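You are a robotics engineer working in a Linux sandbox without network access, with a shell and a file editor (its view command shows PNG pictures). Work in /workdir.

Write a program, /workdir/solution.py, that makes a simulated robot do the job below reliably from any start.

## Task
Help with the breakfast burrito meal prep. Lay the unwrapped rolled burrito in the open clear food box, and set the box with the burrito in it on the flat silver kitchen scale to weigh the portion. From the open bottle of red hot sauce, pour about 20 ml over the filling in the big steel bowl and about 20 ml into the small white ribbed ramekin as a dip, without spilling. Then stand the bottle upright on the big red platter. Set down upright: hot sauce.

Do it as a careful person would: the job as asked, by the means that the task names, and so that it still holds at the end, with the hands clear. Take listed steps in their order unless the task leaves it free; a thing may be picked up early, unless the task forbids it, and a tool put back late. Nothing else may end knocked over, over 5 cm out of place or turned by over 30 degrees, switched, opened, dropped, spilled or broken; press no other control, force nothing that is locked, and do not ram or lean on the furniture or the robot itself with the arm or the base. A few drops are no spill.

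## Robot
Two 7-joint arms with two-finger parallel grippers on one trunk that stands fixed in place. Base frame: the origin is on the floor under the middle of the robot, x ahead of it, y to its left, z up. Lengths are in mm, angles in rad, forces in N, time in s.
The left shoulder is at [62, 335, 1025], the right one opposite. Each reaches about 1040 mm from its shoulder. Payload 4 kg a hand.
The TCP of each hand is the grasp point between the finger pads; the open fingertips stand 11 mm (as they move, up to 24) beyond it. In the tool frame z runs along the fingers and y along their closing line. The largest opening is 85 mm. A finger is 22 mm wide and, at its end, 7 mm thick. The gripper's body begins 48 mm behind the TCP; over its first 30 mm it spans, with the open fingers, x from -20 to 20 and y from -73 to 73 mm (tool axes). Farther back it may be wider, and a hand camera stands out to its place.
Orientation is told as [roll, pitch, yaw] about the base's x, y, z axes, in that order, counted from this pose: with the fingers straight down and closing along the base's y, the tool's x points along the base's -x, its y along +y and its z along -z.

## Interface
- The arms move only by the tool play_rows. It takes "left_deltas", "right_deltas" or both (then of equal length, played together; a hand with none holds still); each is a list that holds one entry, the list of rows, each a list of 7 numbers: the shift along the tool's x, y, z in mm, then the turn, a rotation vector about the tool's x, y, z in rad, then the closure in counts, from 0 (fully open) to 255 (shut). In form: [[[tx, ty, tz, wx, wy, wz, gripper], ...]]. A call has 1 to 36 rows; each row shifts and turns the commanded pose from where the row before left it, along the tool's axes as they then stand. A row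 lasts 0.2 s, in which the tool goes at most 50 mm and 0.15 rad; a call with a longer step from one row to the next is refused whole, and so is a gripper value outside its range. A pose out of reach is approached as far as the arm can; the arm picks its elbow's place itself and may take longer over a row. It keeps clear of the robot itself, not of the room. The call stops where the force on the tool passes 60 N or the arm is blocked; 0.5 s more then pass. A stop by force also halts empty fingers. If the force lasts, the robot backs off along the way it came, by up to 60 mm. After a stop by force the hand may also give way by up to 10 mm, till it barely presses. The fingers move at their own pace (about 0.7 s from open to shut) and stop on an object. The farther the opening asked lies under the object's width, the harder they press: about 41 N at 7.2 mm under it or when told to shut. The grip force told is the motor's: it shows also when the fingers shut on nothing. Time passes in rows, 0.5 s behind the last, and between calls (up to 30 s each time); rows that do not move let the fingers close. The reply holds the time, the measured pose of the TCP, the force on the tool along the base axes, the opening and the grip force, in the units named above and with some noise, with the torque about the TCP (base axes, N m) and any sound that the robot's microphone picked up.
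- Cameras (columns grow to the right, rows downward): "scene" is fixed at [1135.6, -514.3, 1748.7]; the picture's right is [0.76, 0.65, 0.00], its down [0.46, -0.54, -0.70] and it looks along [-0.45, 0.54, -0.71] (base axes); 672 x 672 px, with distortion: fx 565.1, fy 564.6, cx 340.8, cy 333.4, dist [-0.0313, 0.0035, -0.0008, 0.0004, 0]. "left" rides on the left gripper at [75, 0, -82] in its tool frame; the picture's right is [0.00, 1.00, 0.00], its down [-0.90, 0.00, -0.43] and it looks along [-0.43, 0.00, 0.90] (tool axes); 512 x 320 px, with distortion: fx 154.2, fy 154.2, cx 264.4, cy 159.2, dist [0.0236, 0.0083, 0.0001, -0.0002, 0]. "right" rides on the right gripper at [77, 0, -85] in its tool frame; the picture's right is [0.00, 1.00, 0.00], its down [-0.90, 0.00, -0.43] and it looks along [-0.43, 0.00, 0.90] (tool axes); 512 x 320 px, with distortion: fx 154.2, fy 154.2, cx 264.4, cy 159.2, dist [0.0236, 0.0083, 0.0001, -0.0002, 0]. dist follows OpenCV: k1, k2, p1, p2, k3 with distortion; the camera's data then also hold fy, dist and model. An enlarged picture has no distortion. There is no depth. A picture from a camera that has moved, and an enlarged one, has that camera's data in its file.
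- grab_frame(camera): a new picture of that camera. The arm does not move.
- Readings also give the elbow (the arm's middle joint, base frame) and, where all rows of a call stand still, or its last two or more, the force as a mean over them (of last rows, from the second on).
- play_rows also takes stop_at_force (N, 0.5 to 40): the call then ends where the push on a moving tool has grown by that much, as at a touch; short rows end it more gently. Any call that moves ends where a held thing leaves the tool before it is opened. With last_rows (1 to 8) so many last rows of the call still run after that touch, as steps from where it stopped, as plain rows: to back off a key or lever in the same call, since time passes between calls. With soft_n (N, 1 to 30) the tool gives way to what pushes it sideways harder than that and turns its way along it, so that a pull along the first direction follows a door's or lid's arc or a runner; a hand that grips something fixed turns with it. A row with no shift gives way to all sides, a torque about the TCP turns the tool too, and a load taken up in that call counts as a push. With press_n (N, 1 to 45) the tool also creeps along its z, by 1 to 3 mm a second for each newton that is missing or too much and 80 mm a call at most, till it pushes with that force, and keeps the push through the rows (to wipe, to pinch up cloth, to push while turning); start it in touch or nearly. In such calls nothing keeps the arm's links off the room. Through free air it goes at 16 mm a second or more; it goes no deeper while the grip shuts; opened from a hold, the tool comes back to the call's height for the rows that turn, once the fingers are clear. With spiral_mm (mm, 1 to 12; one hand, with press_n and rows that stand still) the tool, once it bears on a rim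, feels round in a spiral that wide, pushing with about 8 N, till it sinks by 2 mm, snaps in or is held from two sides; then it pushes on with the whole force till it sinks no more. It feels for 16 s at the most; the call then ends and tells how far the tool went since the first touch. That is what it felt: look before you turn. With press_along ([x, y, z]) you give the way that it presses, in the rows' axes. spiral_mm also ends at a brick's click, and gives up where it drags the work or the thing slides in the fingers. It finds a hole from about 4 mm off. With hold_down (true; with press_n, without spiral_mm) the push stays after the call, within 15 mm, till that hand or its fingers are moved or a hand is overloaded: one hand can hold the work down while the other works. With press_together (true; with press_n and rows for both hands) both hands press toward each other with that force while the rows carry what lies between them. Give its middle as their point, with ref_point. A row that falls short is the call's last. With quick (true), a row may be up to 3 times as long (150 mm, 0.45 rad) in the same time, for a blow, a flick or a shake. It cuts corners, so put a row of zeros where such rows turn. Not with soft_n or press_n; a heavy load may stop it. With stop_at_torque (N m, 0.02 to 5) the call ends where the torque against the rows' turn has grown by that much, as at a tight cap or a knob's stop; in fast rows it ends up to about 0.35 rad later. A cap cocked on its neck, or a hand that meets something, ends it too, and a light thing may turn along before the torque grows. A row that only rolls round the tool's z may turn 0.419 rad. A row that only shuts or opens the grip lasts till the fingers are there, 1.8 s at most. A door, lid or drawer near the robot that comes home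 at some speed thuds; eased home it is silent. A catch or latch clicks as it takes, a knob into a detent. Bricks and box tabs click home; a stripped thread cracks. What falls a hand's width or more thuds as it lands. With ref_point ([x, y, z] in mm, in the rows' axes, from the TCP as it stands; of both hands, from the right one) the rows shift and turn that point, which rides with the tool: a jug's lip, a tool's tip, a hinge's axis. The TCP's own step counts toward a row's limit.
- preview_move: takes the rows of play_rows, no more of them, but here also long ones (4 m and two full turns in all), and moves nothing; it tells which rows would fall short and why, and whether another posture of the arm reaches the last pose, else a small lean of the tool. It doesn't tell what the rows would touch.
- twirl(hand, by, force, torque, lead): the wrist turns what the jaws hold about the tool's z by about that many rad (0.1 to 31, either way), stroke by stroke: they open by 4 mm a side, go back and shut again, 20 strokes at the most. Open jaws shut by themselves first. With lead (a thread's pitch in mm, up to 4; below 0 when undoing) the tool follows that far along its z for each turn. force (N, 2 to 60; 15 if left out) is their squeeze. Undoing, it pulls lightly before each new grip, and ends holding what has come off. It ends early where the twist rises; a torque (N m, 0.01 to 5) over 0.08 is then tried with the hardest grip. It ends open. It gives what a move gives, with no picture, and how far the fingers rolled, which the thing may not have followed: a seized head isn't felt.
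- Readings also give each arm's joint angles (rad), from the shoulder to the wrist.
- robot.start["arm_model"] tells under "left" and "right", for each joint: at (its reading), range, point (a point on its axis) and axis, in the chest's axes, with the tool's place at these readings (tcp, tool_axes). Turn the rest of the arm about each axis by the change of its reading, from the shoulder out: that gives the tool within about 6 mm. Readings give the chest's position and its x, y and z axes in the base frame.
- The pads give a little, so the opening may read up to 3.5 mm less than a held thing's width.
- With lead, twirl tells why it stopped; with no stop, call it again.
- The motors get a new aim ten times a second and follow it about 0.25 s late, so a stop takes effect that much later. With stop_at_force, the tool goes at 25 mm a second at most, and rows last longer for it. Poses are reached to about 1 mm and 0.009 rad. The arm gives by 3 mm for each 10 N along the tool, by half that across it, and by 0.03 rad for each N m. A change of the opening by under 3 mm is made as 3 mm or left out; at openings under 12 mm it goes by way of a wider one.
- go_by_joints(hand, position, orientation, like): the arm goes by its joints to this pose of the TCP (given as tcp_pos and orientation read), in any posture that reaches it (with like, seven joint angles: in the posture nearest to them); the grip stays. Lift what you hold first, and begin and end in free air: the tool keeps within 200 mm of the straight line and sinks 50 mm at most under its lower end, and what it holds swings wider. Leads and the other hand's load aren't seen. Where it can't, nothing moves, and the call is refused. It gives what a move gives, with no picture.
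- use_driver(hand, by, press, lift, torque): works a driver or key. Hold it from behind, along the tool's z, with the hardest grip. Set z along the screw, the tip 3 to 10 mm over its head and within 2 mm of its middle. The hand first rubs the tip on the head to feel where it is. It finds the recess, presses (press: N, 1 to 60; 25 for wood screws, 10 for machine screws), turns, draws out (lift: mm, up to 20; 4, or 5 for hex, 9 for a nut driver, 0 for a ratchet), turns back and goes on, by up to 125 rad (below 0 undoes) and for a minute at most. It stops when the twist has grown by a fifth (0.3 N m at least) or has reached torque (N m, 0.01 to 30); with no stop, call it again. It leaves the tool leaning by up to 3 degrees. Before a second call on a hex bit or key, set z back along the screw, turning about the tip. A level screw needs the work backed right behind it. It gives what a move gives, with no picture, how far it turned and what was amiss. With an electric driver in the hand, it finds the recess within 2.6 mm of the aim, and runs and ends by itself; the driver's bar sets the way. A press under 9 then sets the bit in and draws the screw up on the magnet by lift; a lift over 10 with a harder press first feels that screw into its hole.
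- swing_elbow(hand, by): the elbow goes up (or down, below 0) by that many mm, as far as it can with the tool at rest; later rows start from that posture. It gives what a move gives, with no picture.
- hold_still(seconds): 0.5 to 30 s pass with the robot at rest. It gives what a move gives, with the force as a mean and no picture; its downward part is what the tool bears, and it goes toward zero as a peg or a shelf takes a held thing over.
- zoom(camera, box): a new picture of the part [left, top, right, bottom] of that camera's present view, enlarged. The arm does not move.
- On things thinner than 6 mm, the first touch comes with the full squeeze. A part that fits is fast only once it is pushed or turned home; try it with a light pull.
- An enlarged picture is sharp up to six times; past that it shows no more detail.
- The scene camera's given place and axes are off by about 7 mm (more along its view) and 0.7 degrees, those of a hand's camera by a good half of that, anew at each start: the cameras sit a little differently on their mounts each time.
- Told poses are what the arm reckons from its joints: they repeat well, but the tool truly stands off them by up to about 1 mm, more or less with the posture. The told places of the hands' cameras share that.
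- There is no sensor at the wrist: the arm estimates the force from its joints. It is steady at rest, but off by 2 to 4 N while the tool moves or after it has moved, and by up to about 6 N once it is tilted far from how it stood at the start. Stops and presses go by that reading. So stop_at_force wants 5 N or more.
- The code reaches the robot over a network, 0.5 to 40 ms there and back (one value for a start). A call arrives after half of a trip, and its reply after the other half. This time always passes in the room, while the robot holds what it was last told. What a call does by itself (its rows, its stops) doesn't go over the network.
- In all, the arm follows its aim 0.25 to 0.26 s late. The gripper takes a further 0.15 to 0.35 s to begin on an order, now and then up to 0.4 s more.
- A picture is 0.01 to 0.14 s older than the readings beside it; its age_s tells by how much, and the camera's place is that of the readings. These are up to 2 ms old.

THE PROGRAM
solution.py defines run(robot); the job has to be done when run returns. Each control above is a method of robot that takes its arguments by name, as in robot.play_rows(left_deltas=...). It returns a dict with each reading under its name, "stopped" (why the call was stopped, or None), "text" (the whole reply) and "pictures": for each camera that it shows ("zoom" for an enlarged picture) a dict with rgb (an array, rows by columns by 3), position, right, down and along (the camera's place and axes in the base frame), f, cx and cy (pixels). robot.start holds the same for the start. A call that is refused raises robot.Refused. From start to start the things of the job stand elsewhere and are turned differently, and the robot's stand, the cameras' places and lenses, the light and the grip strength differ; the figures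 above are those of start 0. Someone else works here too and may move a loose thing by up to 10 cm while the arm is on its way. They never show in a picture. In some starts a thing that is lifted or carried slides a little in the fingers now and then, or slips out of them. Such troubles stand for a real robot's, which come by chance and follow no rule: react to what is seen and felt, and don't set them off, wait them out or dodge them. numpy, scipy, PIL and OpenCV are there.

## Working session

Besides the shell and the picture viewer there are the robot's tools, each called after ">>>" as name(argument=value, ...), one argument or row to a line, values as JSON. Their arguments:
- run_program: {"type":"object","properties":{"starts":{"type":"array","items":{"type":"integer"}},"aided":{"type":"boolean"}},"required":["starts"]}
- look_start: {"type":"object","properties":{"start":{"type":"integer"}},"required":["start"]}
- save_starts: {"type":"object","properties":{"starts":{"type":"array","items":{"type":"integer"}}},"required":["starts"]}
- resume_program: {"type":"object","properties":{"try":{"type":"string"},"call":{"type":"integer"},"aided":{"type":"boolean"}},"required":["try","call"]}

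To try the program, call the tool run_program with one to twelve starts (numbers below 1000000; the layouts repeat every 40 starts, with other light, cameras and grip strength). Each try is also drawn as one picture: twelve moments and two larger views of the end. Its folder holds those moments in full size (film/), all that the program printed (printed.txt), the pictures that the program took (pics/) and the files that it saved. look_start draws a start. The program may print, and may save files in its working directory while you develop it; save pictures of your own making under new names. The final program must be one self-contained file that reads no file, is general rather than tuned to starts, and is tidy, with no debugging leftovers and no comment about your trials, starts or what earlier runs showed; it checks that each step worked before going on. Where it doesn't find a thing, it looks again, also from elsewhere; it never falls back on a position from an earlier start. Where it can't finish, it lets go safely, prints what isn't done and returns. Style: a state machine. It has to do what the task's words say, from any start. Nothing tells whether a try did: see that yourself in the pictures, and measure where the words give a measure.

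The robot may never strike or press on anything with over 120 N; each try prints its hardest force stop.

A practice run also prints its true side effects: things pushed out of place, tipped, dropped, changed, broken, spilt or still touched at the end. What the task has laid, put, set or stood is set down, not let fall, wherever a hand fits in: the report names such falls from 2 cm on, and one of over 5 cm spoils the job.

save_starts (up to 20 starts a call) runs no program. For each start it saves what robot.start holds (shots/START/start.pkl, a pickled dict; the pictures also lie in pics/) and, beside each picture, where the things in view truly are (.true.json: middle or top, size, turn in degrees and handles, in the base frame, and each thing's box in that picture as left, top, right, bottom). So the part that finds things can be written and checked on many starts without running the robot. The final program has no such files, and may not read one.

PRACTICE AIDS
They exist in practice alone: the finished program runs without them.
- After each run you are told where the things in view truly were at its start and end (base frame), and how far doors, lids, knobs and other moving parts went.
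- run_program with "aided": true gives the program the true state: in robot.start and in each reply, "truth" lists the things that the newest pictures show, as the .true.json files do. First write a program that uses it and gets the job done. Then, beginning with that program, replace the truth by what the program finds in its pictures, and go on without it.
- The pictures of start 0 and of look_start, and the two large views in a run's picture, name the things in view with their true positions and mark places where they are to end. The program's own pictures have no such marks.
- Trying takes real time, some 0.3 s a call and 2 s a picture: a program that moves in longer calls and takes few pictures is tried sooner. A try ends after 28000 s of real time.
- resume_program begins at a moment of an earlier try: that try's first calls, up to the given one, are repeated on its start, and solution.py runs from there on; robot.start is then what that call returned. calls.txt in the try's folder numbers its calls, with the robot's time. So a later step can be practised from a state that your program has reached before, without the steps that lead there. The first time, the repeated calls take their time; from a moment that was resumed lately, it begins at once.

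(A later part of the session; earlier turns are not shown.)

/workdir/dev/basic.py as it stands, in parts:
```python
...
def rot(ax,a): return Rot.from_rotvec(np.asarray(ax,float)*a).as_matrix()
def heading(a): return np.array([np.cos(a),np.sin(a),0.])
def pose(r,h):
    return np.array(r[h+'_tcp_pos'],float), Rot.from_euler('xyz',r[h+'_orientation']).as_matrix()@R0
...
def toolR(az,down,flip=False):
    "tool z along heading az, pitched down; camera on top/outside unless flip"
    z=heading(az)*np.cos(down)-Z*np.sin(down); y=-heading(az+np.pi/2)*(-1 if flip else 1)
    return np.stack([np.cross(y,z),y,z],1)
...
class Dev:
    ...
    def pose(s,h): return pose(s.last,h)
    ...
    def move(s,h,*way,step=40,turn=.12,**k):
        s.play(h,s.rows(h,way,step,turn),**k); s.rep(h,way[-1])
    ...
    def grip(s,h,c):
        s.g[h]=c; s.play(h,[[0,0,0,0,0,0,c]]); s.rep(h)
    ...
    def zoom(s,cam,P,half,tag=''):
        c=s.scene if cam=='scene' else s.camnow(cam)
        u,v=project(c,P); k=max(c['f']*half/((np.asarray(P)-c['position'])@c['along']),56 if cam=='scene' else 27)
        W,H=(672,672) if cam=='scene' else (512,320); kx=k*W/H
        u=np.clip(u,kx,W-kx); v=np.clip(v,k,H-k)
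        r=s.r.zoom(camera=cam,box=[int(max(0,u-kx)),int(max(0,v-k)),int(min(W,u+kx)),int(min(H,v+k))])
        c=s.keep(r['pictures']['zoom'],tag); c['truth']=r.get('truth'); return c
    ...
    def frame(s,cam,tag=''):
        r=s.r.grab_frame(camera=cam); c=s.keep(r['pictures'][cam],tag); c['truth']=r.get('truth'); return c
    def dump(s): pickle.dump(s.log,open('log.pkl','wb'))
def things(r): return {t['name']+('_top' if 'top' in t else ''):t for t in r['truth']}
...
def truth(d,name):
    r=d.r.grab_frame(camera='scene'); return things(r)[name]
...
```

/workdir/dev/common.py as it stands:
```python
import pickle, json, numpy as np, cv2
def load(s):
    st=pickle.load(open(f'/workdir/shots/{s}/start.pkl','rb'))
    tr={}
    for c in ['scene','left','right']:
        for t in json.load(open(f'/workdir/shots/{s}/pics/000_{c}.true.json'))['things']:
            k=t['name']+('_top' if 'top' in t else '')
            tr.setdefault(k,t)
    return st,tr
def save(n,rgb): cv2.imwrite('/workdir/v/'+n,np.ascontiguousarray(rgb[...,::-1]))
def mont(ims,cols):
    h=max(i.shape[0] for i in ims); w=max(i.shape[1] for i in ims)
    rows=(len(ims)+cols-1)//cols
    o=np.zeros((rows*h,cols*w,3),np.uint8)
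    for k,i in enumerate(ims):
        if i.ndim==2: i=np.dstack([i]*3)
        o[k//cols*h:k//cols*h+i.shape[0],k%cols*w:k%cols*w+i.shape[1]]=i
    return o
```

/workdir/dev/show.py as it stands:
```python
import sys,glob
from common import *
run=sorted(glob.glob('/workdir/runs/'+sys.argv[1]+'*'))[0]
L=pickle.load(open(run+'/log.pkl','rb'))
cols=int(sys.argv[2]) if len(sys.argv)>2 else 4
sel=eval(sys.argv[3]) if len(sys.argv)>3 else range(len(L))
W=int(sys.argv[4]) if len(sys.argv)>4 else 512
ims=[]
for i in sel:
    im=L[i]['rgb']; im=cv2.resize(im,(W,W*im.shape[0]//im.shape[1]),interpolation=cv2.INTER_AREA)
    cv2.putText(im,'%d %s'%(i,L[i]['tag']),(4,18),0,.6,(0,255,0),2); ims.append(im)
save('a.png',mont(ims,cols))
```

>>> resume_program(
  try="008_start4",
  call=25,
  aided=true,
)

```text
start 4: the program ran to its end; ended at 167 s after 83 calls; force stops 1, the hardest at 68 N; side effects: food box was dropped, not set down; food box was let fall 9 cm into its place; picture: runs/009_start4/film.png
truly, at the start (base frame, mm): rolled burrito middle [766.0, 72.0, 932.0]; food box top [870.0, 358.0, 914.0], turned 134.0 degrees; food box middle [870.0, 358.0, 940.0], turned 134.0 degrees; kitchen scale pan top [648.0, 310.0, 928.0], turned -90.0 degrees; hot sauce bottle middle [681.0, -251.0, 1001.0], turned -140.0 degrees; steel mixing bowl middle [1004.0, -157.0, 963.0], turned 180.0 degrees; ramekin middle [934.0, 77.0, 933.0], turned 108.0 degrees; red platter top [664.0, -19.0, 914.0], turned 180.0 degrees; kitchen scale tare button middle [544.0, 255.0, 929.0], slid to -0.0 (shut 0.0, open 2.0); lid middle [600.0, -280.0, 919.0], turned 180.0 degrees; red platter middle [664.0, 1.0, 922.0], turned 180.0 degrees; kitchen scale middle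 [630.0, 310.0, 919.0], turned -90.0 degrees
truly, at the end (base frame, mm): rolled burrito middle [629.0, -1.0, 933.0]; food box top [633.0, -1.0, 918.0], turned 123.0 degrees; food box middle [633.0, -1.0, 944.0], turned 123.0 degrees; kitchen scale pan top [648.0, 310.0, 928.0], turned -90.0 degrees; hot sauce bottle middle [681.0, -251.0, 1001.0], turned -140.0 degrees; steel mixing bowl middle [1004.0, -157.0, 963.0], turned 180.0 degrees; ramekin middle [934.0, 77.0, 933.0], turned 108.0 degrees; red platter top [664.0, -19.0, 914.0], turned 180.0 degrees; kitchen scale middle [630.0, 310.0, 919.0], turned -90.0 degrees; kitchen scale tare button middle [544.0, 255.0, 929.0], slid to -0.0 (shut 0.0, open 2.0); red platter middle [664.0, 1.0, 922.0], turned 180.0 degrees; lid middle [600.0, -280.0, 919.0], turned 180.0 degrees
truly, parts that move: kitchen scale tare button slides from 0 (shut) to 2 (open) mm: -0 at the start, -0 to -0 on the way, -0 at the end
w 44.6 0.0 []
t132.8 l [630.2  -7.9 966.2] F [0.0, -2.0, -0.6] w 47.2 0.0 []
   TRUTH {'food box': ([631.0, -8.0, 944.0], 126.0, 0), 'rolled burrito': ([632.0, -9.0, 935.0], None, None)}
t134.1 l [629.7  -8.  971.7] F [0.2, -0.8, -2.4] w 46.9 0.0 []
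t135.3 l [629.9  -8.2 972.1] F [0.2, -1.0, -2.4] w 49.2 0.0 []
   TRUTH {'food box': ([630.0, -8.0, 950.0], 126.0, 0), 'rolled burrito': ([631.0, -10.0, 941.0], None, None)}
t136.7 l [630.   -7.7 978.2] F [1.5, -0.2, -2.8] w 49.2 0.1 []
t142.2 l [630.1  -7.7 978.6] F [1.0, -0.2, -3.0] w 50.2 0.1 []
   TRUTH {'food box': ([630.0, -8.0, 957.0], 126.0, 0), 'rolled burrito': ([632.0, -9.0, 948.0], None, None)}
t143.6 l [629.5  -7.3 986.4] F [0.6, -0.7, -3.4] w 50.2 0.1 []
t149.1 l [629.7  -7.5 986.1] F [0.1, -0.7, -3.3] w 50.5 0.1 []
   TRUTH {'food box': ([630.0, -8.0, 964.0], 126.0, 0), 'rolled burrito': ([631.0, -9.0, 955.0], None, None)}
t151.2 l [ 628.5   -7.3 1070.5] F [0.1, -1.7, -4.1] w 50.5 0.1 []
   TRUTH {'food box': ([629.0, -8.0, 1049.0], 126.0, 0), 'rolled burrito': ([630.0, -9.0, 1040.0], None, None)}
[[ 0.596 -0.803  0.005]
 [-0.784 -0.583 -0.211]
 [ 0.172  0.122 -0.977]]
t153.2 l [ 660.4   29.7 1035.6] F [-1.4, -1.7, -1.1] w 28.1 0.0 []
t155.2 l [662.   20.1 995. ] F [-2.8, 5.4, 23.1] w 28.4 0.7 []
t156.3 l [665.5  19.7 994.1] F [3.2, 3.6, 21.9] w 0.0 36.3 []
   TRUTH {'food box': ([638.0, 2.0, 944.0], 124.0, 0), 'rolled burrito': ([634.0, 1.0, 933.0], None, None)}
t158.2 l [ 660.7   16.7 1026.6] F [-0.9, -1.4, -1.9] w 0.0 36.7 []
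   TRUTH {'food box': ([633.0, -1.0, 944.0], 123.0, 0), 'rolled burrito': ([629.0, -1.0, 933.0], None, None)}
STOP stopped in row 11 (left hand): the arm was blocked (hand on something outside); the commanded pose is now the measured one
t161.6 l [652.5 326.7 954.2] F [-0.1, 0.5, 2.5] w 0.0 36.3 []
   TRUTH {'food box': ([633.0, -1.0, 944.0], 123.0, 0), 'rolled burrito': ([629.0, -1.0, 933.0], None, None)}
STOP stopped in row 9 (left hand): the force on the tool passed its limit at 68 N (the readings are from after the stop); the commanded pose is now the measured one
t163.8 l [653.  328.3 954.3] F [-2.3, -1.8, 4.9] w 0.0 0.1 []
   TRUTH {'food box': ([633.0, -1.0, 944.0], 123.0, 0), 'rolled burrito': ([629.0, -1.0, 933.0], None, None)}
t165.5 l [653.2 327.2 955.7] F [0.0, -1.8, 3.7] w 28.1 0.1 []
t166.8 l [ 627.6  365.5 1000.4] F [-0.2, -0.4, -1.2] w 28.1 0.2 []
   TRUTH {'food box': ([633.0, -1.0, 944.0], 123.0, 0), 'rolled burrito': ([629.0, -1.0, 933.0], None, None)}
```

```bash
cd /workdir/dev; cat ../runs/009_start4/printed.txt | cut -c1-250 | grep -v "w 3[45]\..* 0\.[01] " | head -60;  python3 show.py 009 4 "range(len(L))" 480
```

```text
t35.8 l [636.  -16.4 987.4] F [1.0, -1.5, -0.1] w 70.3 0.1 []
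t37.4 l [635.3 -17.7 991.7] F [-0.8, -1.3, 5.2] w 35.6 0.4 []
t38.5 l [635.4 -17.6 991.5] F [-1.2, -0.5, 11.2] w 35.6 2.0 []
t40.3 l [636.1 -17.7 991.2] F [0.7, -0.8, -0.8] w 71.0 0.0 []
t48.5 l [636.4 -16.9 974.9] F [1.1, -0.1, 0.7] w 71.9 0.1 []
t52.9 l [636.4 -17.1 969.1] F [0.3, -0.7, -0.4] w 71.3 0.0 []
t61.3 l [636.5 -16.5 962.6] F [1.3, -0.6, -1.4] w 50.2 0.1 []
t69.5 l [636.4 -16.4 958.1] F [0.6, -1.6, 3.2] w 47.5 0.1 []
   TRUTH {'food box': ([637.0, -16.0, 944.0], 126.0, 0), 'rolled burrito': ([766.0, 72.0, 932.0], None, None)}
t81.0 l [635.8 -16.6 986.6] F [-0.3, -1.5, -0.3] w 71.3 0.1 []
t85.2 l [636.  -16.9 980.5] F [-0.3, -0.6, -0.9] w 71.6 0.1 []
t89.6 l [635.8 -17.2 974.9] F [0.0, -1.1, 0.0] w 71.3 0.1 []
t94.2 l [636.  -17.3 969.3] F [-0.1, -2.7, 0.8] w 71.3 0.1 []
t102.2 l [636.3 -17.1 962.9] F [-0.8, -1.7, -1.2] w 48.5 0.0 []
t111.0 l [636.2 -17.4 961.8] F [0.4, -1.0, 2.8] w 47.5 0.1 []
t112.5 l [636.  -17.4 960. ] F [0.7, -0.6, 3.2] w 34.6 0.2 []
   TRUTH {'food box': ([630.0, -9.0, 944.0], 126.0, 0), 'rolled burrito': ([766.0, 72.0, 932.0], None, None)}
t115.8 l [ 746.    97.3 1041.5] F [-0.9, -1.8, -0.1] w 71.9 0.1 []
t117.7 l [765.8  71.3 946.8] F [0.1, -2.0, 0.3] w 71.9 0.1 []
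t119.1 l [765.5  71.2 947.7] F [0.1, -2.0, 0.2] w 42.2 2.3 []
t120.4 l [765.6  71.2 948.3] F [-0.2, -2.3, 0.6] w 38.3 4.9 []
t121.3 l [765.4  71.2 948.2] F [-0.3, -2.8, 1.7] w 36.0 6.2 []
t123.7 l [ 764.5   72.  1017.2] F [-0.3, -2.0, -2.5] w 35.6 4.8 []
   TRUTH {'food box': ([630.0, -9.0, 944.0], 126.0, 0), 'rolled burrito': ([764.0, 71.0, 997.0], None, None)}
{'name': 'rolled burrito', 'centre': [764.0, 71.0, 997.0], 'corners': [[782.0, 16.0, 1002.0], [809.0, 47.0, 1007.0], [748.0, 125.0, 991.0], [717.0, 99.0, 998.0]], 'top_z': 1021.0} [ -0.5  -1.  -20.2]
{'name': 'food box', 'centre': [630.0, -9.0, 944.0], 'size': [162.0, 90.0, 61.0], 'yaw': 126.0, 'tilt': 0, 'foot_top_z': [914.0, 975.0]}
t125.6 l [ 628.3   -7.1 1030.9] F [1.0, -1.2, -2.6] w 35.6 4.4 []
t128.3 l [630.2  -8.4 960.4] F [0.8, -0.1, -1.1] w 35.6 4.5 []
   TRUTH {'food box': ([630.0, -9.0, 944.0], 126.0, 0), 'rolled burrito': ([630.0, -9.0, 940.0], None, None)}
t129.0 l [630.2  -8.5 960.6] F [0.8, 0.0, -1.0] w 35.6 4.3 []
t130.2 l [630.   -8.4 961. ] F [0.0, -1.4, -0.6] w 44.6 0.0 []
   TRUTH {'food box': ([630.0, -9.0, 944.0], 126.0, 0), 'rolled burrito': ([632.0, -10.0, 935.0], None, None)}
t131.5 l [630.2  -7.8 966.3] F [0.6, -1.7, -0.7] w 44.6 0.0 []
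t132.8 l [630.2  -7.9 966.2] F [0.0, -2.0, -0.6] w 47.2 0.0 []
   TRUTH {'food box': ([631.0, -8.0, 944.0], 126.0, 0), 'rolled burrito': ([632.0, -9.0, 935.0], None, None)}
t134.1 l [629.7  -8.  971.7] F [0.2, -0.8, -2.4] w 46.9 0.0 []
t135.3 l [629.9  -8.2 972.1] F [0.2, -1.0, -2.4] w 49.2 0.0 []
   TRUTH {'food box': ([630.0, -8.0, 950.0], 126.0, 0), 'rolled burrito': ([631.0, -10.0, 941.0], None, None)}
t136.7 l [630.   -7.7 978.2] F [1.5, -0.2, -2.8] w 49.2 0.1 []
t142.2 l [630.1  -7.7 978.6] F [1.0, -0.2, -3.0] w 50.2 0.1 []
   TRUTH {'food box': ([630.0, -8.0, 957.0], 126.0, 0), 'rolled burrito': ([632.0, -9.0, 948.0], None, None)}
t143.6 l [629.5  -7.3 986.4] F [0.6, -0.7, -3.4] w 50.2 0.1 []
t149.1 l [629.7  -7.5 986.1] F [0.1, -0.7, -3.3] w 50.5 0.1 []
   TRUTH {'food box': ([630.0, -8.0, 964.0], 126.0, 0), 'rolled burrito': ([631.0, -9.0, 955.0], None, None)}
t151.2 l [ 628.5   -7.3 1070.5] F [0.1, -1.7, -4.1] w 50.5 0.1 []
   TRUTH {'food box': ([629.0, -8.0, 1049.0], 126.0, 0), 'rolled burrito': ([630.0, -9.0, 1040.0], None, None)}
[[ 0.596 -0.803  0.005]
 [-0.784 -0.583 -0.211]
 [ 0.172  0.122 -0.977]]
t153.2 l [ 660.4   29.7 1035.6] F [-1.4, -1.7, -1.1] w 28.1 0.0 []
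t155.2 l [662.   20.1 995. ] F [-2.8, 5.4, 23.1] w 28.4 0.7 []
t156.3 l [665.5  19.7 994.1] F [3.2, 3.6, 21.9] w 0.0 36.3 []
   TRUTH {'food box': ([638.0, 2.0, 944.0], 124.0, 0), 'rolled burrito': ([634.0, 1.0, 933.0], None, None)}
t158.2 l [ 660.7   16.7 1026.6] F [-0.9, -1.4, -1.9] w 0.0 36.7 []
   TRUTH {'food box': ([633.0, -1.0, 944.0], 123.0, 0), 'rolled burrito': ([629.0, -1.0, 933.0], None, None)}
STOP stopped in row 11 (left hand): the arm was blocked (hand on something outside); the commanded pose is now the measured one
t161.6 l [652.5 326.7 954.2] F [-0.1, 0.5, 2.5] w 0.0 36.3 []
   TRUTH {'food box': ([633.0, -1.0, 944.0], 123.0, 0), 'rolled burrito': ([629.0, -1.0, 933.0], None, None)}
STOP stopped in row 9 (left hand): the force on the tool passed its limit at 68 N (the readings are from after the stop); the commanded pose is now the measured one
t163.8 l [653.  328.3 954.3] F [-2.3, -1.8, 4.9] w 0.0 0.1 []
```

```bash
cd /workdir; cat dev/basic.py > solution.py; cat >> solution.py <<'E'
def cnt(w): return int(round((85.1-w)/85.1*255))
def run(robot):
    d=Dev(robot); h='left'; d.g[h]=130; d.scene=robot.grab_frame(camera='scene')['pictures']['scene']; d.last=robot.hold_still(seconds=.5)
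    def tr():
        t=things(d.last); 
        print('   TRUTH',{k:(t[k]['centre'],t[k].get('yaw'),t[k].get('tilt')) for k in ('food box','rolled burrito') if k in t})
    b=truth(d,'rolled burrito'); bc=np.array(b['centre']); R=toolR(rad(-53),rad(72)); g=bc+Z*15
    d.g[h]=40
    d.move(h,(g-R[:,2]*100,R)); d.move(h,(g,R),step=20)
    for w in (42,38):
        d.grip(h,cnt(w))
    d.move(h,(g+Z*70,R),step=10); tr()
    b=truth(d,'rolled burrito'); p,Rr=d.pose(h); off=np.array(b['centre'])-p
    box=truth(d,'food box'); c=np.array(box['centre'])
    t=c-off+heading(rad(37))*3; t[2]=975-14
    d.move(h,(t+Z*70,R)); d.move(h,(t,R),step=8); tr()
    d.grip(h,cnt(44.3)); tr()
    d.move(h,(t+Z*45,R),step=6); tr()
    d.move(h,(t+Z*110,R),step=15); d.frame(h,'in'); tr(); d.zoom('scene',c,90,'in')
    box=truth(d,'food box'); c=np.array(box['centre']); yaw=rad(box['yaw'])+np.pi
    lean=lambda a,dn: rot(heading(a),rad(-7))@toolR(a,rad(dn))
    R=lean(yaw,80); g=c+heading(yaw+np.pi/2)*41; g[2]=977; d.g[h]=170
    d.move(h,(g-R[:,2]*60,R)); d.frame(h,'pre'); d.move(h,(g,R),step=15); d.grip(h,255); tr(); d.move(h,(g+Z*50,R),step=10); d.zoom('scene',c+Z*50,110,'lift'); d.frame(h,'lift'); tr()
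    off=R.T@(c-g); R2=lean(0,80); t=np.array([648,310,958.])-R2@off
    d.move(h,(t+Z*36,R2)); d.zoom('scene',t,130,'carry'); tr(); d.move(h,(t,R2),step=8); tr(); d.grip(h,170); d.move(h,(t-R2[:,2]*120,R2)); d.zoom('scene',t,150,'end'); d.frame(h,'end'); tr()
    d.dump()
E
```

```text
(no output)
```

>>> resume_program(
  try="008_start4",
  call=25,
  aided=true,
)

```text
start 4: the program ran to its end; ended at 64 s after 32 calls; force stops 0; side effects: none; picture: runs/010_start4/film.png
truly, at the start (base frame, mm): rolled burrito middle [766.0, 72.0, 932.0]; food box top [870.0, 358.0, 914.0], turned 134.0 degrees; food box middle [870.0, 358.0, 940.0], turned 134.0 degrees; kitchen scale pan top [648.0, 310.0, 928.0], turned -90.0 degrees; hot sauce bottle middle [681.0, -251.0, 1001.0], turned -140.0 degrees; steel mixing bowl middle [1004.0, -157.0, 963.0], turned 180.0 degrees; ramekin middle [934.0, 77.0, 933.0], turned 108.0 degrees; red platter top [664.0, -19.0, 914.0], turned 180.0 degrees; kitchen scale tare button middle [544.0, 255.0, 929.0], slid to -0.0 (shut 0.0, open 2.0); lid middle [600.0, -280.0, 919.0], turned 180.0 degrees; red platter middle [664.0, 1.0, 922.0], turned 180.0 degrees; kitchen scale middle [630.0, 310.0, 919.0], turned -90.0 degrees
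truly, at the end (base frame, mm): rolled burrito middle [651.0, 316.0, 947.0]; food box top [649.0, 309.0, 932.0], turned 180.0 degrees; food box middle [649.0, 309.0, 958.0], turned 180.0 degrees; kitchen scale pan top [648.0, 310.0, 928.0], turned -90.0 degrees; hot sauce bottle middle [681.0, -251.0, 1001.0], turned -140.0 degrees; steel mixing bowl middle [1004.0, -157.0, 963.0], turned 180.0 degrees; ramekin middle [934.0, 77.0, 933.0], turned 108.0 degrees; red platter top [664.0, -19.0, 914.0], turned 180.0 degrees; kitchen scale middle [630.0, 310.0, 919.0], turned -90.0 degrees; kitchen scale tare button middle [544.0, 255.0, 929.0], slid to -0.0 (shut 0.0, open 2.0); red platter middle [664.0, 1.0, 922.0], turned 180.0 degrees; lid middle [600.0, -280.0, 919.0], turned 180.0 degrees
truly, parts that move: kitchen scale tare button slides from 0 (shut) to 2 (open) mm: -0 at the start, -0 to -0 on the way, -0 at the end
t32.4 l [ 747.8   97.  1043. ] F [0.1, -2.5, 0.3] w 71.9 0.0 []
t34.4 l [766.   71.9 948.1] F [0.5, -2.0, -0.3] w 71.9 0.1 []
t35.5 l [766.2  71.8 948.2] F [0.2, -2.8, -0.5] w 42.2 2.1 []
t36.7 l [766.   71.7 948.5] F [0.9, -1.0, 0.7] w 38.3 4.6 []
t39.0 l [ 766.4   72.  1016. ] F [2.1, -1.3, -3.4] w 38.3 3.8 []
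   TRUTH {'food box': ([637.0, -17.0, 944.0], 126.0, 0), 'rolled burrito': ([766.0, 72.0, 996.0], None, None)}
t40.8 l [ 640.   -15.5 1031.8] F [1.0, -0.5, -2.5] w 38.3 3.4 []
t43.6 l [640.  -15.  961.4] F [0.0, -0.3, 0.2] w 38.3 4.0 []
   TRUTH {'food box': ([638.0, -17.0, 944.0], 126.0, 0), 'rolled burrito': ([640.0, -16.0, 941.0], None, None)}
t44.5 l [640.1 -14.9 961.5] F [-0.1, -0.4, 1.1] w 44.6 0.5 []
   TRUTH {'food box': ([640.0, -15.0, 944.0], 126.0, 0), 'rolled burrito': ([641.0, -16.0, 935.0], None, None)}
t47.0 l [ 639.6  -15.1 1006. ] F [1.0, -2.4, -1.3] w 44.6 0.0 []
   TRUTH {'food box': ([640.0, -15.0, 944.0], 126.0, 0), 'rolled burrito': ([645.0, -13.0, 933.0], None, None)}
t49.0 l [ 640.   -15.4 1070.7] F [-0.9, -0.7, -1.2] w 44.6 0.1 []
   TRUTH {'food box': ([640.0, -15.0, 944.0], 126.0, 0), 'rolled burrito': ([645.0, -13.0, 933.0], None, None)}
t50.4 l [ 672.5   20.9 1036. ] F [0.0, -0.9, -0.6] w 28.4 0.1 []
t52.4 l [673.3   8.7 976.3] F [-0.4, -0.4, 0.9] w 28.4 0.0 []
t53.7 l [673.4   8.7 977.7] F [-1.0, -0.7, 0.5] w 7.3 44.5 []
   TRUTH {'food box': ([639.0, -16.0, 944.0], 126.0, 0), 'rolled burrito': ([645.0, -13.0, 933.0], None, None)}
t56.0 l [ 674.1    9.1 1027.3] F [-0.6, -2.0, -1.9] w 7.3 44.8 []
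   TRUTH {'food box': ([639.0, -15.0, 994.0], 126.0, 0), 'rolled burrito': ([646.0, -12.0, 983.0], None, None)}
t59.0 l [ 649.1  351.4 1027.7] F [0.1, -2.6, -3.5] w 7.3 44.9 []
   TRUTH {'food box': ([649.0, 309.0, 994.0], 180.0, 0), 'rolled burrito': ([651.0, 317.0, 983.0], None, None)}
t61.0 l [649.5 351.2 991.9] F [1.2, -0.1, -2.9] w 7.3 44.6 []
   TRUTH {'food box': ([649.0, 309.0, 959.0], 180.0, 0), 'rolled burrito': ([651.0, 316.0, 948.0], None, None)}
t62.1 l [649.5 351.2 992.1] F [0.4, -0.9, 0.2] w 28.1 0.1 []
t63.6 l [ 628.5  366.2 1109.3] F [1.0, -2.3, -1.1] w 28.1 0.1 []
   TRUTH {'food box': ([649.0, 309.0, 958.0], 180.0, 0), 'rolled burrito': ([651.0, 316.0, 947.0], None, None)}
```

```bash
cd /workdir/dev; python3 show.py 010 4 "range(len(L))" 480
```

```text
(no output)
```

View /workdir/v/a.png

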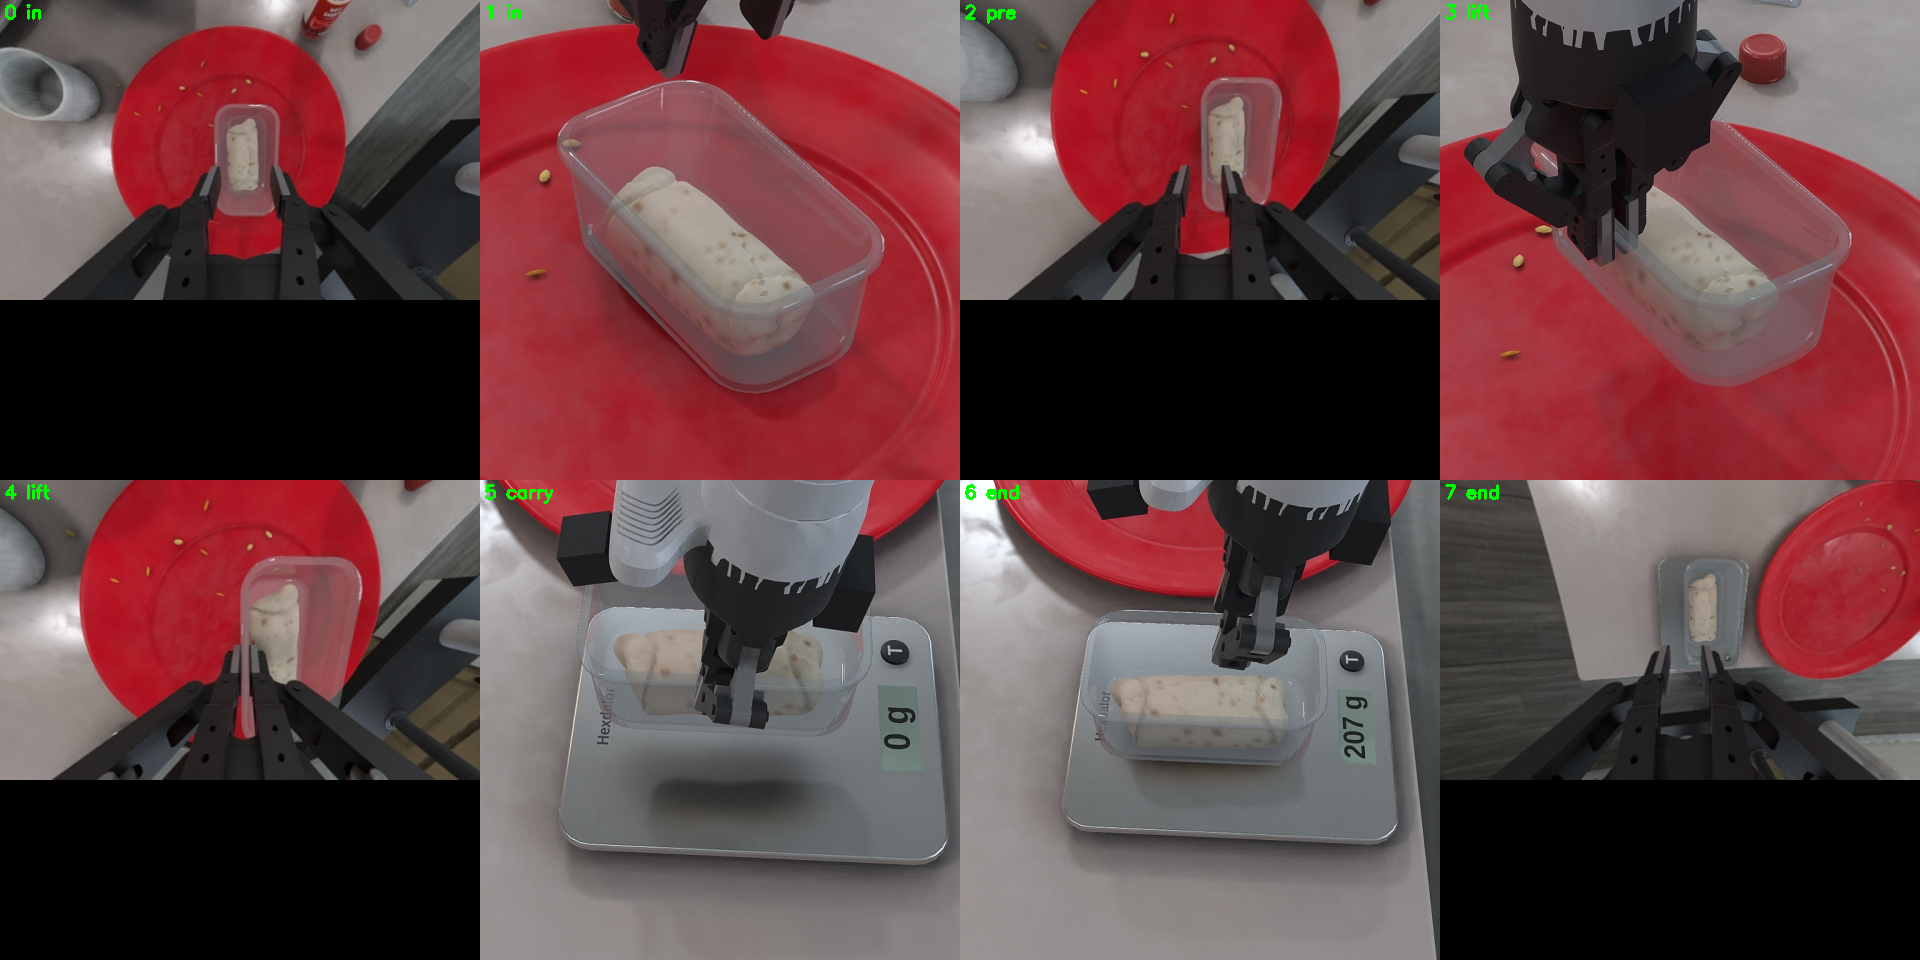

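```bash
cd /workdir && ls -la . dev runs && cat dev/basic.py && cat dev/common.py
```

```text
.:
total 44
drwxr-xr-x  8 agent agent 4096 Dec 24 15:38 .
drwxr-xr-x 22 root  root  4096 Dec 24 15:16 ..
drwxr-xr-x  2 agent agent 4096 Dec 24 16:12 dev
drwxr-xr-x  2 agent agent 4096 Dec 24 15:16 pics
drwxr-xr-x 10 agent agent 4096 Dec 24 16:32 runs
drwxr-xr-x 42 agent agent 4096 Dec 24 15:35 shots
-rw-r--r--  1 agent agent 8613 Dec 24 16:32 solution.py
drwxr-xr-x  3 agent agent 4096 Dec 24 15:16 start0
drwxr-xr-x  2 agent agent 4096 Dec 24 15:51 v

dev:
total 32
drwxr-xr-x 2 agent agent 4096 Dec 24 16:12 .
drwxr-xr-x 8 agent agent 4096 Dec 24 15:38 ..
-rw-r--r-- 1 agent agent 6932 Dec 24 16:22 basic.py
-rw-r--r-- 1 agent agent  759 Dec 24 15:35 common.py
-rw-r--r-- 1 agent agent  690 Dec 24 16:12 disp.py
-rw-r--r-- 1 agent agent 1031 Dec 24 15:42 kin_test.py
-rw-r--r-- 1 agent agent  524 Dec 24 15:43 show.py

runs:
total 40
drwxr-xr-x 10 agent agent 4096 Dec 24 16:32 .
drwxr-xr-x  8 agent agent 4096 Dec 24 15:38 ..
drwxr-xr-x  4 agent agent 4096 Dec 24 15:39 003_start0
drwxr-xr-x  4 agent agent 4096 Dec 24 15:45 004_start0
drwxr-xr-x  4 agent agent 4096 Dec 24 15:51 005_start0
drwxr-xr-x  4 agent agent 4096 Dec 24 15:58 006_start0
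drwxr-xr-x  4 agent agent 4096 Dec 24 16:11 007_start1
drwxr-xr-x  4 agent agent 4096 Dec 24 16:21 008_start4
drwxr-xr-x  4 agent agent 4096 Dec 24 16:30 009_start4
drwxr-xr-x  4 agent agent 4096 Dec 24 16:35 010_start4
import numpy as np, cv2, pickle, time
from scipy.spatial.transform import Rotation as Rot
np.set_printoptions(precision=3,suppress=True,linewidth=160)
R0=np.diag([-1.,1.,-1.]); Z=np.array([0,0,1.]); rad=np.radians; deg=np.degrees
def rot(ax,a): return Rot.from_rotvec(np.asarray(ax,float)*a).as_matrix()
def heading(a): return np.array([np.cos(a),np.sin(a),0.])
def pose(r,h):
    return np.array(r[h+'_tcp_pos'],float), Rot.from_euler('xyz',r[h+'_orientation']).as_matrix()@R0
def project(c,P):
    P=np.asarray(P,float)-c['position']
    x=P@c['right']/(P@c['along']); y=P@c['down']/(P@c['along'])
    if c.get('dist') is not None:
        k1,k2,p1,p2,k3=c['dist']; r2=x*x+y*y; g=1+k1*r2+k2*r2*r2+k3*r2**3
        x,y=x*g+2*p1*x*y+p2*(r2+2*x*x), y*g+p1*(r2+2*y*y)+2*p2*x*y
    return np.stack([c['cx']+c['f']*x,c['cy']+c.get('fy',c['f'])*y],-1)
def toolR(az,down,flip=False):
    "tool z along heading az, pitched down; camera on top/outside unless flip"
    z=heading(az)*np.cos(down)-Z*np.sin(down); y=-heading(az+np.pi/2)*(-1 if flip else 1)
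    return np.stack([np.cross(y,z),y,z],1)
def ik(h,p,R,branch=None):
    s=1 if h=='left' else -1
    W=p-309.5*R[:,2]-[60,330*s,1025]
    az=np.arctan2(W[1],W[0]); r=np.hypot(W[0],W[1]); d=np.linalg.norm(W)
    q4=np.arccos(np.clip((d*d-420.8**2-314.4**2)/(2*420.8*314.4),-1,1))
    q2=np.arctan2(r,W[2])-np.arctan2(314.4*np.sin(q4),420.8+314.4*np.cos(q4))
    M=(rot(Z,az)@rot([0,1,0],q2+q4)).T@R@rot(Z,np.pi)
    a,b,c=Rot.from_matrix(M).as_euler('ZYZ')
    w=lambda x:(x+np.pi)%(2*np.pi)-np.pi
    if branch is None: branch=1 if abs(a)<np.pi/2 else -1
    if branch<0: a,b,c=w(a+np.pi),-b,w(c+np.pi)
    return np.array([-s*az,q2,0,q4,s*a,b,s*c])
class Dev:
    def __init__(s,robot):
        s.r=robot; s.last=robot.start; s.g={h:0 for h in('left','right')}; s.scene=robot.start['pictures'].get('scene') if 'pictures' in robot.start else None; s.log=[]; s.cmd={}
    def pose(s,h): return pose(s.last,h)
    def rows(s,h,way,step=40,turn=.12,ease=True):
        way=[s.cmd.get(h) or s.pose(h)]+list(way); s.cmd[h]=way[-1]
        rv=[Rot.from_matrix(a[1].T@b[1]).as_rotvec() for a,b in zip(way,way[1:])]
        L=np.array([max(np.linalg.norm(b[0]-a[0])/step,np.linalg.norm(v)/turn,1e-6) for a,b,v in zip(way,way[1:],rv)])
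        cum=np.r_[0,np.cumsum(L)]; n=int(np.ceil(cum[-1]))+(2 if ease and cum[-1]>.3 else 0)
        w=np.minimum(1,np.minimum(np.arange(1,n+1),np.arange(n,0,-1))/3.) if ease else np.ones(n)
        u=np.cumsum(w)/w.sum()*cum[-1]; out=[]; p,R=way[0]
        for x in u:
            i=min(len(L)-1,np.searchsorted(cum,x)-1); t=(x-cum[i])/L[i]
            p1=way[i][0]+t*(way[i+1][0]-way[i][0]); R1=way[i][1]@Rot.from_rotvec(rv[i]*t).as_matrix()
            out.append([*map(float,R.T@(p1-p)),*map(float,Rot.from_matrix(R.T@R1).as_rotvec()),s.g[h]]); p,R=p1,R1
        return out
    def play(s,h,rows,**k):
        for i in range(0,len(rows),36):
            s.last=s.r.play_rows(**{h+'_deltas':[rows[i:i+36]]},**k)
            if s.last['stopped']: print('STOP',s.last['stopped']); s.cmd.pop(h,None); break
    def move(s,h,*way,step=40,turn=.12,**k):
        s.play(h,s.rows(h,way,step,turn),**k); s.rep(h,way[-1])
    def rep(s,h,t=None):
        p,R=s.pose(h); r=s.last
        e='' if t is None else 'err %s %s'%(np.round(p-t[0],1),np.round(deg(Rot.from_matrix(R@t[1].T).as_rotvec()),2))
        print('t%.1f'%r['time'],h[0],p,'F',r[h+'_contact_force'],'w',r[h+'_width'],r[h+'_gripper_force'],[l for l in r['text'].split('\n') if 'sound' in l or 'heard' in l])
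    def joints(s,h,p,R,branch=None):
        s.cmd.pop(h,None); q=ik(h,p,R,branch); print('like',np.round(q,2))
        s.last=s.r.go_by_joints(hand=h,position=list(map(float,p)),orientation=list(map(float,Rot.from_matrix(R@R0.T).as_euler('xyz'))),like=list(map(float,q))); s.rep(h,(p,R))
    def grip(s,h,c):
        s.g[h]=c; s.play(h,[[0,0,0,0,0,0,c]]); s.rep(h)
    def keep(s,c,tag):
        c=dict(c); c['tag']=tag; c['read']={k:v for k,v in s.last.items() if k not in('pictures','text','arm_model')}; s.log.append(c); return c
    def zoom(s,cam,P,half,tag=''):
        c=s.scene if cam=='scene' else s.camnow(cam)
        u,v=project(c,P); k=max(c['f']*half/((np.asarray(P)-c['position'])@c['along']),56 if cam=='scene' else 27)
        W,H=(672,672) if cam=='scene' else (512,320); kx=k*W/H
        u=np.clip(u,kx,W-kx); v=np.clip(v,k,H-k)
        r=s.r.zoom(camera=cam,box=[int(max(0,u-kx)),int(max(0,v-k)),int(min(W,u+kx)),int(min(H,v+k))])
        c=s.keep(r['pictures']['zoom'],tag); c['truth']=r.get('truth'); return c
    def camnow(s,h):
        p,R=s.pose(h)
        return dict(position=p+R@[76,0,-83],right=R@[0,1,0],down=R@[-.903,0,-.43],along=R@[-.43,0,.903],f=154.2,cx=264.4,cy=159.2)
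    def frame(s,cam,tag=''):
        r=s.r.grab_frame(camera=cam); c=s.keep(r['pictures'][cam],tag); c['truth']=r.get('truth'); return c
    def dump(s): pickle.dump(s.log,open('log.pkl','wb'))
def things(r): return {t['name']+('_top' if 'top' in t else ''):t for t in r['truth']}
def pour_pose(M,psi,th,beta,gam,m):
    R=rot(heading(psi+np.pi/2),th)@toolR(psi+beta,gam)
    return M-R@m,R
def weigh(d,h,gam,H,tag):
    sc=np.array([598,310,928.]); R2=toolR(rad(-10),gam)
    p,R=d.pose(h)
    d.move(h,(sc+Z*(H+70),R2),(sc+Z*(H+12),R2)); d.move(h,(sc+Z*(H-1),R2),step=4)
    d.grip(h,0); d.zoom('scene',sc+[-50,0,50],100,tag)
def pick(d,h):
    p,R=d.pose(h)
    for k in range(3):
        d.grip(h,255); d.move(h,(p+Z*15,R),step=8)
        if not d.last['stopped'] and d.last[h+'_width']>42: d.move(h,(p+Z*70,R))
        if not d.last['stopped'] and d.last[h+'_width']>42: return
        d.grip(h,0); d.move(h,(p,R))
def truth(d,name):
    r=d.r.grab_frame(camera='scene'); return things(r)[name]
def take_bottle(d,h,az,gam,H):
    R=toolR(az,gam)
    b=np.array(truth(d,'hot sauce bottle')['centre']); g=b+Z*(H-91.5)
    d.joints(h,g-R[:,2]*110+Z*120,R)
    for k in range(4):
        b=np.array(truth(d,'hot sauce bottle')['centre']); g=b+Z*(H-91.5)
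        d.move(h,(g-R[:,2]*70,R),(g,R),step=25)
        d.grip(h,255); p,Rr=d.pose(h); d.move(h,(p+Z*60,R),step=8)
        if not d.last['stopped'] and d.last[h+'_width']>42: return Rr.T@(b+Z*91.5-p), Rr.T@Z
        d.grip(h,0); p,_=d.pose(h); d.move(h,(p-R[:,2]*70,R))
def ramekin_to_scale(d,T):
    h='left'; ram=np.array(T['ramekin']['centre']); sc=np.array(T['kitchen scale pan_top']['top'])
    az=np.arctan2(ram[1]-330,ram[0]-60); R=toolR(az,rad(55))
    d.g[h]=130
    for k in range(3):
        ram=np.array(truth(d,'ramekin')['centre'])
        g=ram+heading(az+np.pi/2)*41+Z*12
        if k==0: d.joints(h,g+Z*100,R)
        d.move(h,(g+Z*50,R),(g,R),step=20); d.grip(h,255); d.move(h,(g+Z*60,R),step=10)
        if not d.last['stopped'] and d.last[h+'_width']>2: break
        d.grip(h,130)
    t=sc+(g-ram)+Z*23
    d.move(h,(t+Z*45,R)); d.move(h,(t+Z*1,R),step=8); d.grip(h,130); d.move(h,(t+Z*100,R))
    return sc
import pickle, json, numpy as np, cv2
def load(s):
    st=pickle.load(open(f'/workdir/shots/{s}/start.pkl','rb'))
    tr={}
    for c in ['scene','left','right']:
        for t in json.load(open(f'/workdir/shots/{s}/pics/000_{c}.true.json'))['things']:
            k=t['name']+('_top' if 'top' in t else '')
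            tr.setdefault(k,t)
    return st,tr
def save(n,rgb): cv2.imwrite('/workdir/v/'+n,np.ascontiguousarray(rgb[...,::-1]))
def mont(ims,cols):
    h=max(i.shape[0] for i in ims); w=max(i.shape[1] for i in ims)
    rows=(len(ims)+cols-1)//cols
    o=np.zeros((rows*h,cols*w,3),np.uint8)
    for k,i in enumerate(ims):
        if i.ndim==2: i=np.dstack([i]*3)
        o[k//cols*h:k//cols*h+i.shape[0],k%cols*w:k%cols*w+i.shape[1]]=i
    return o
```

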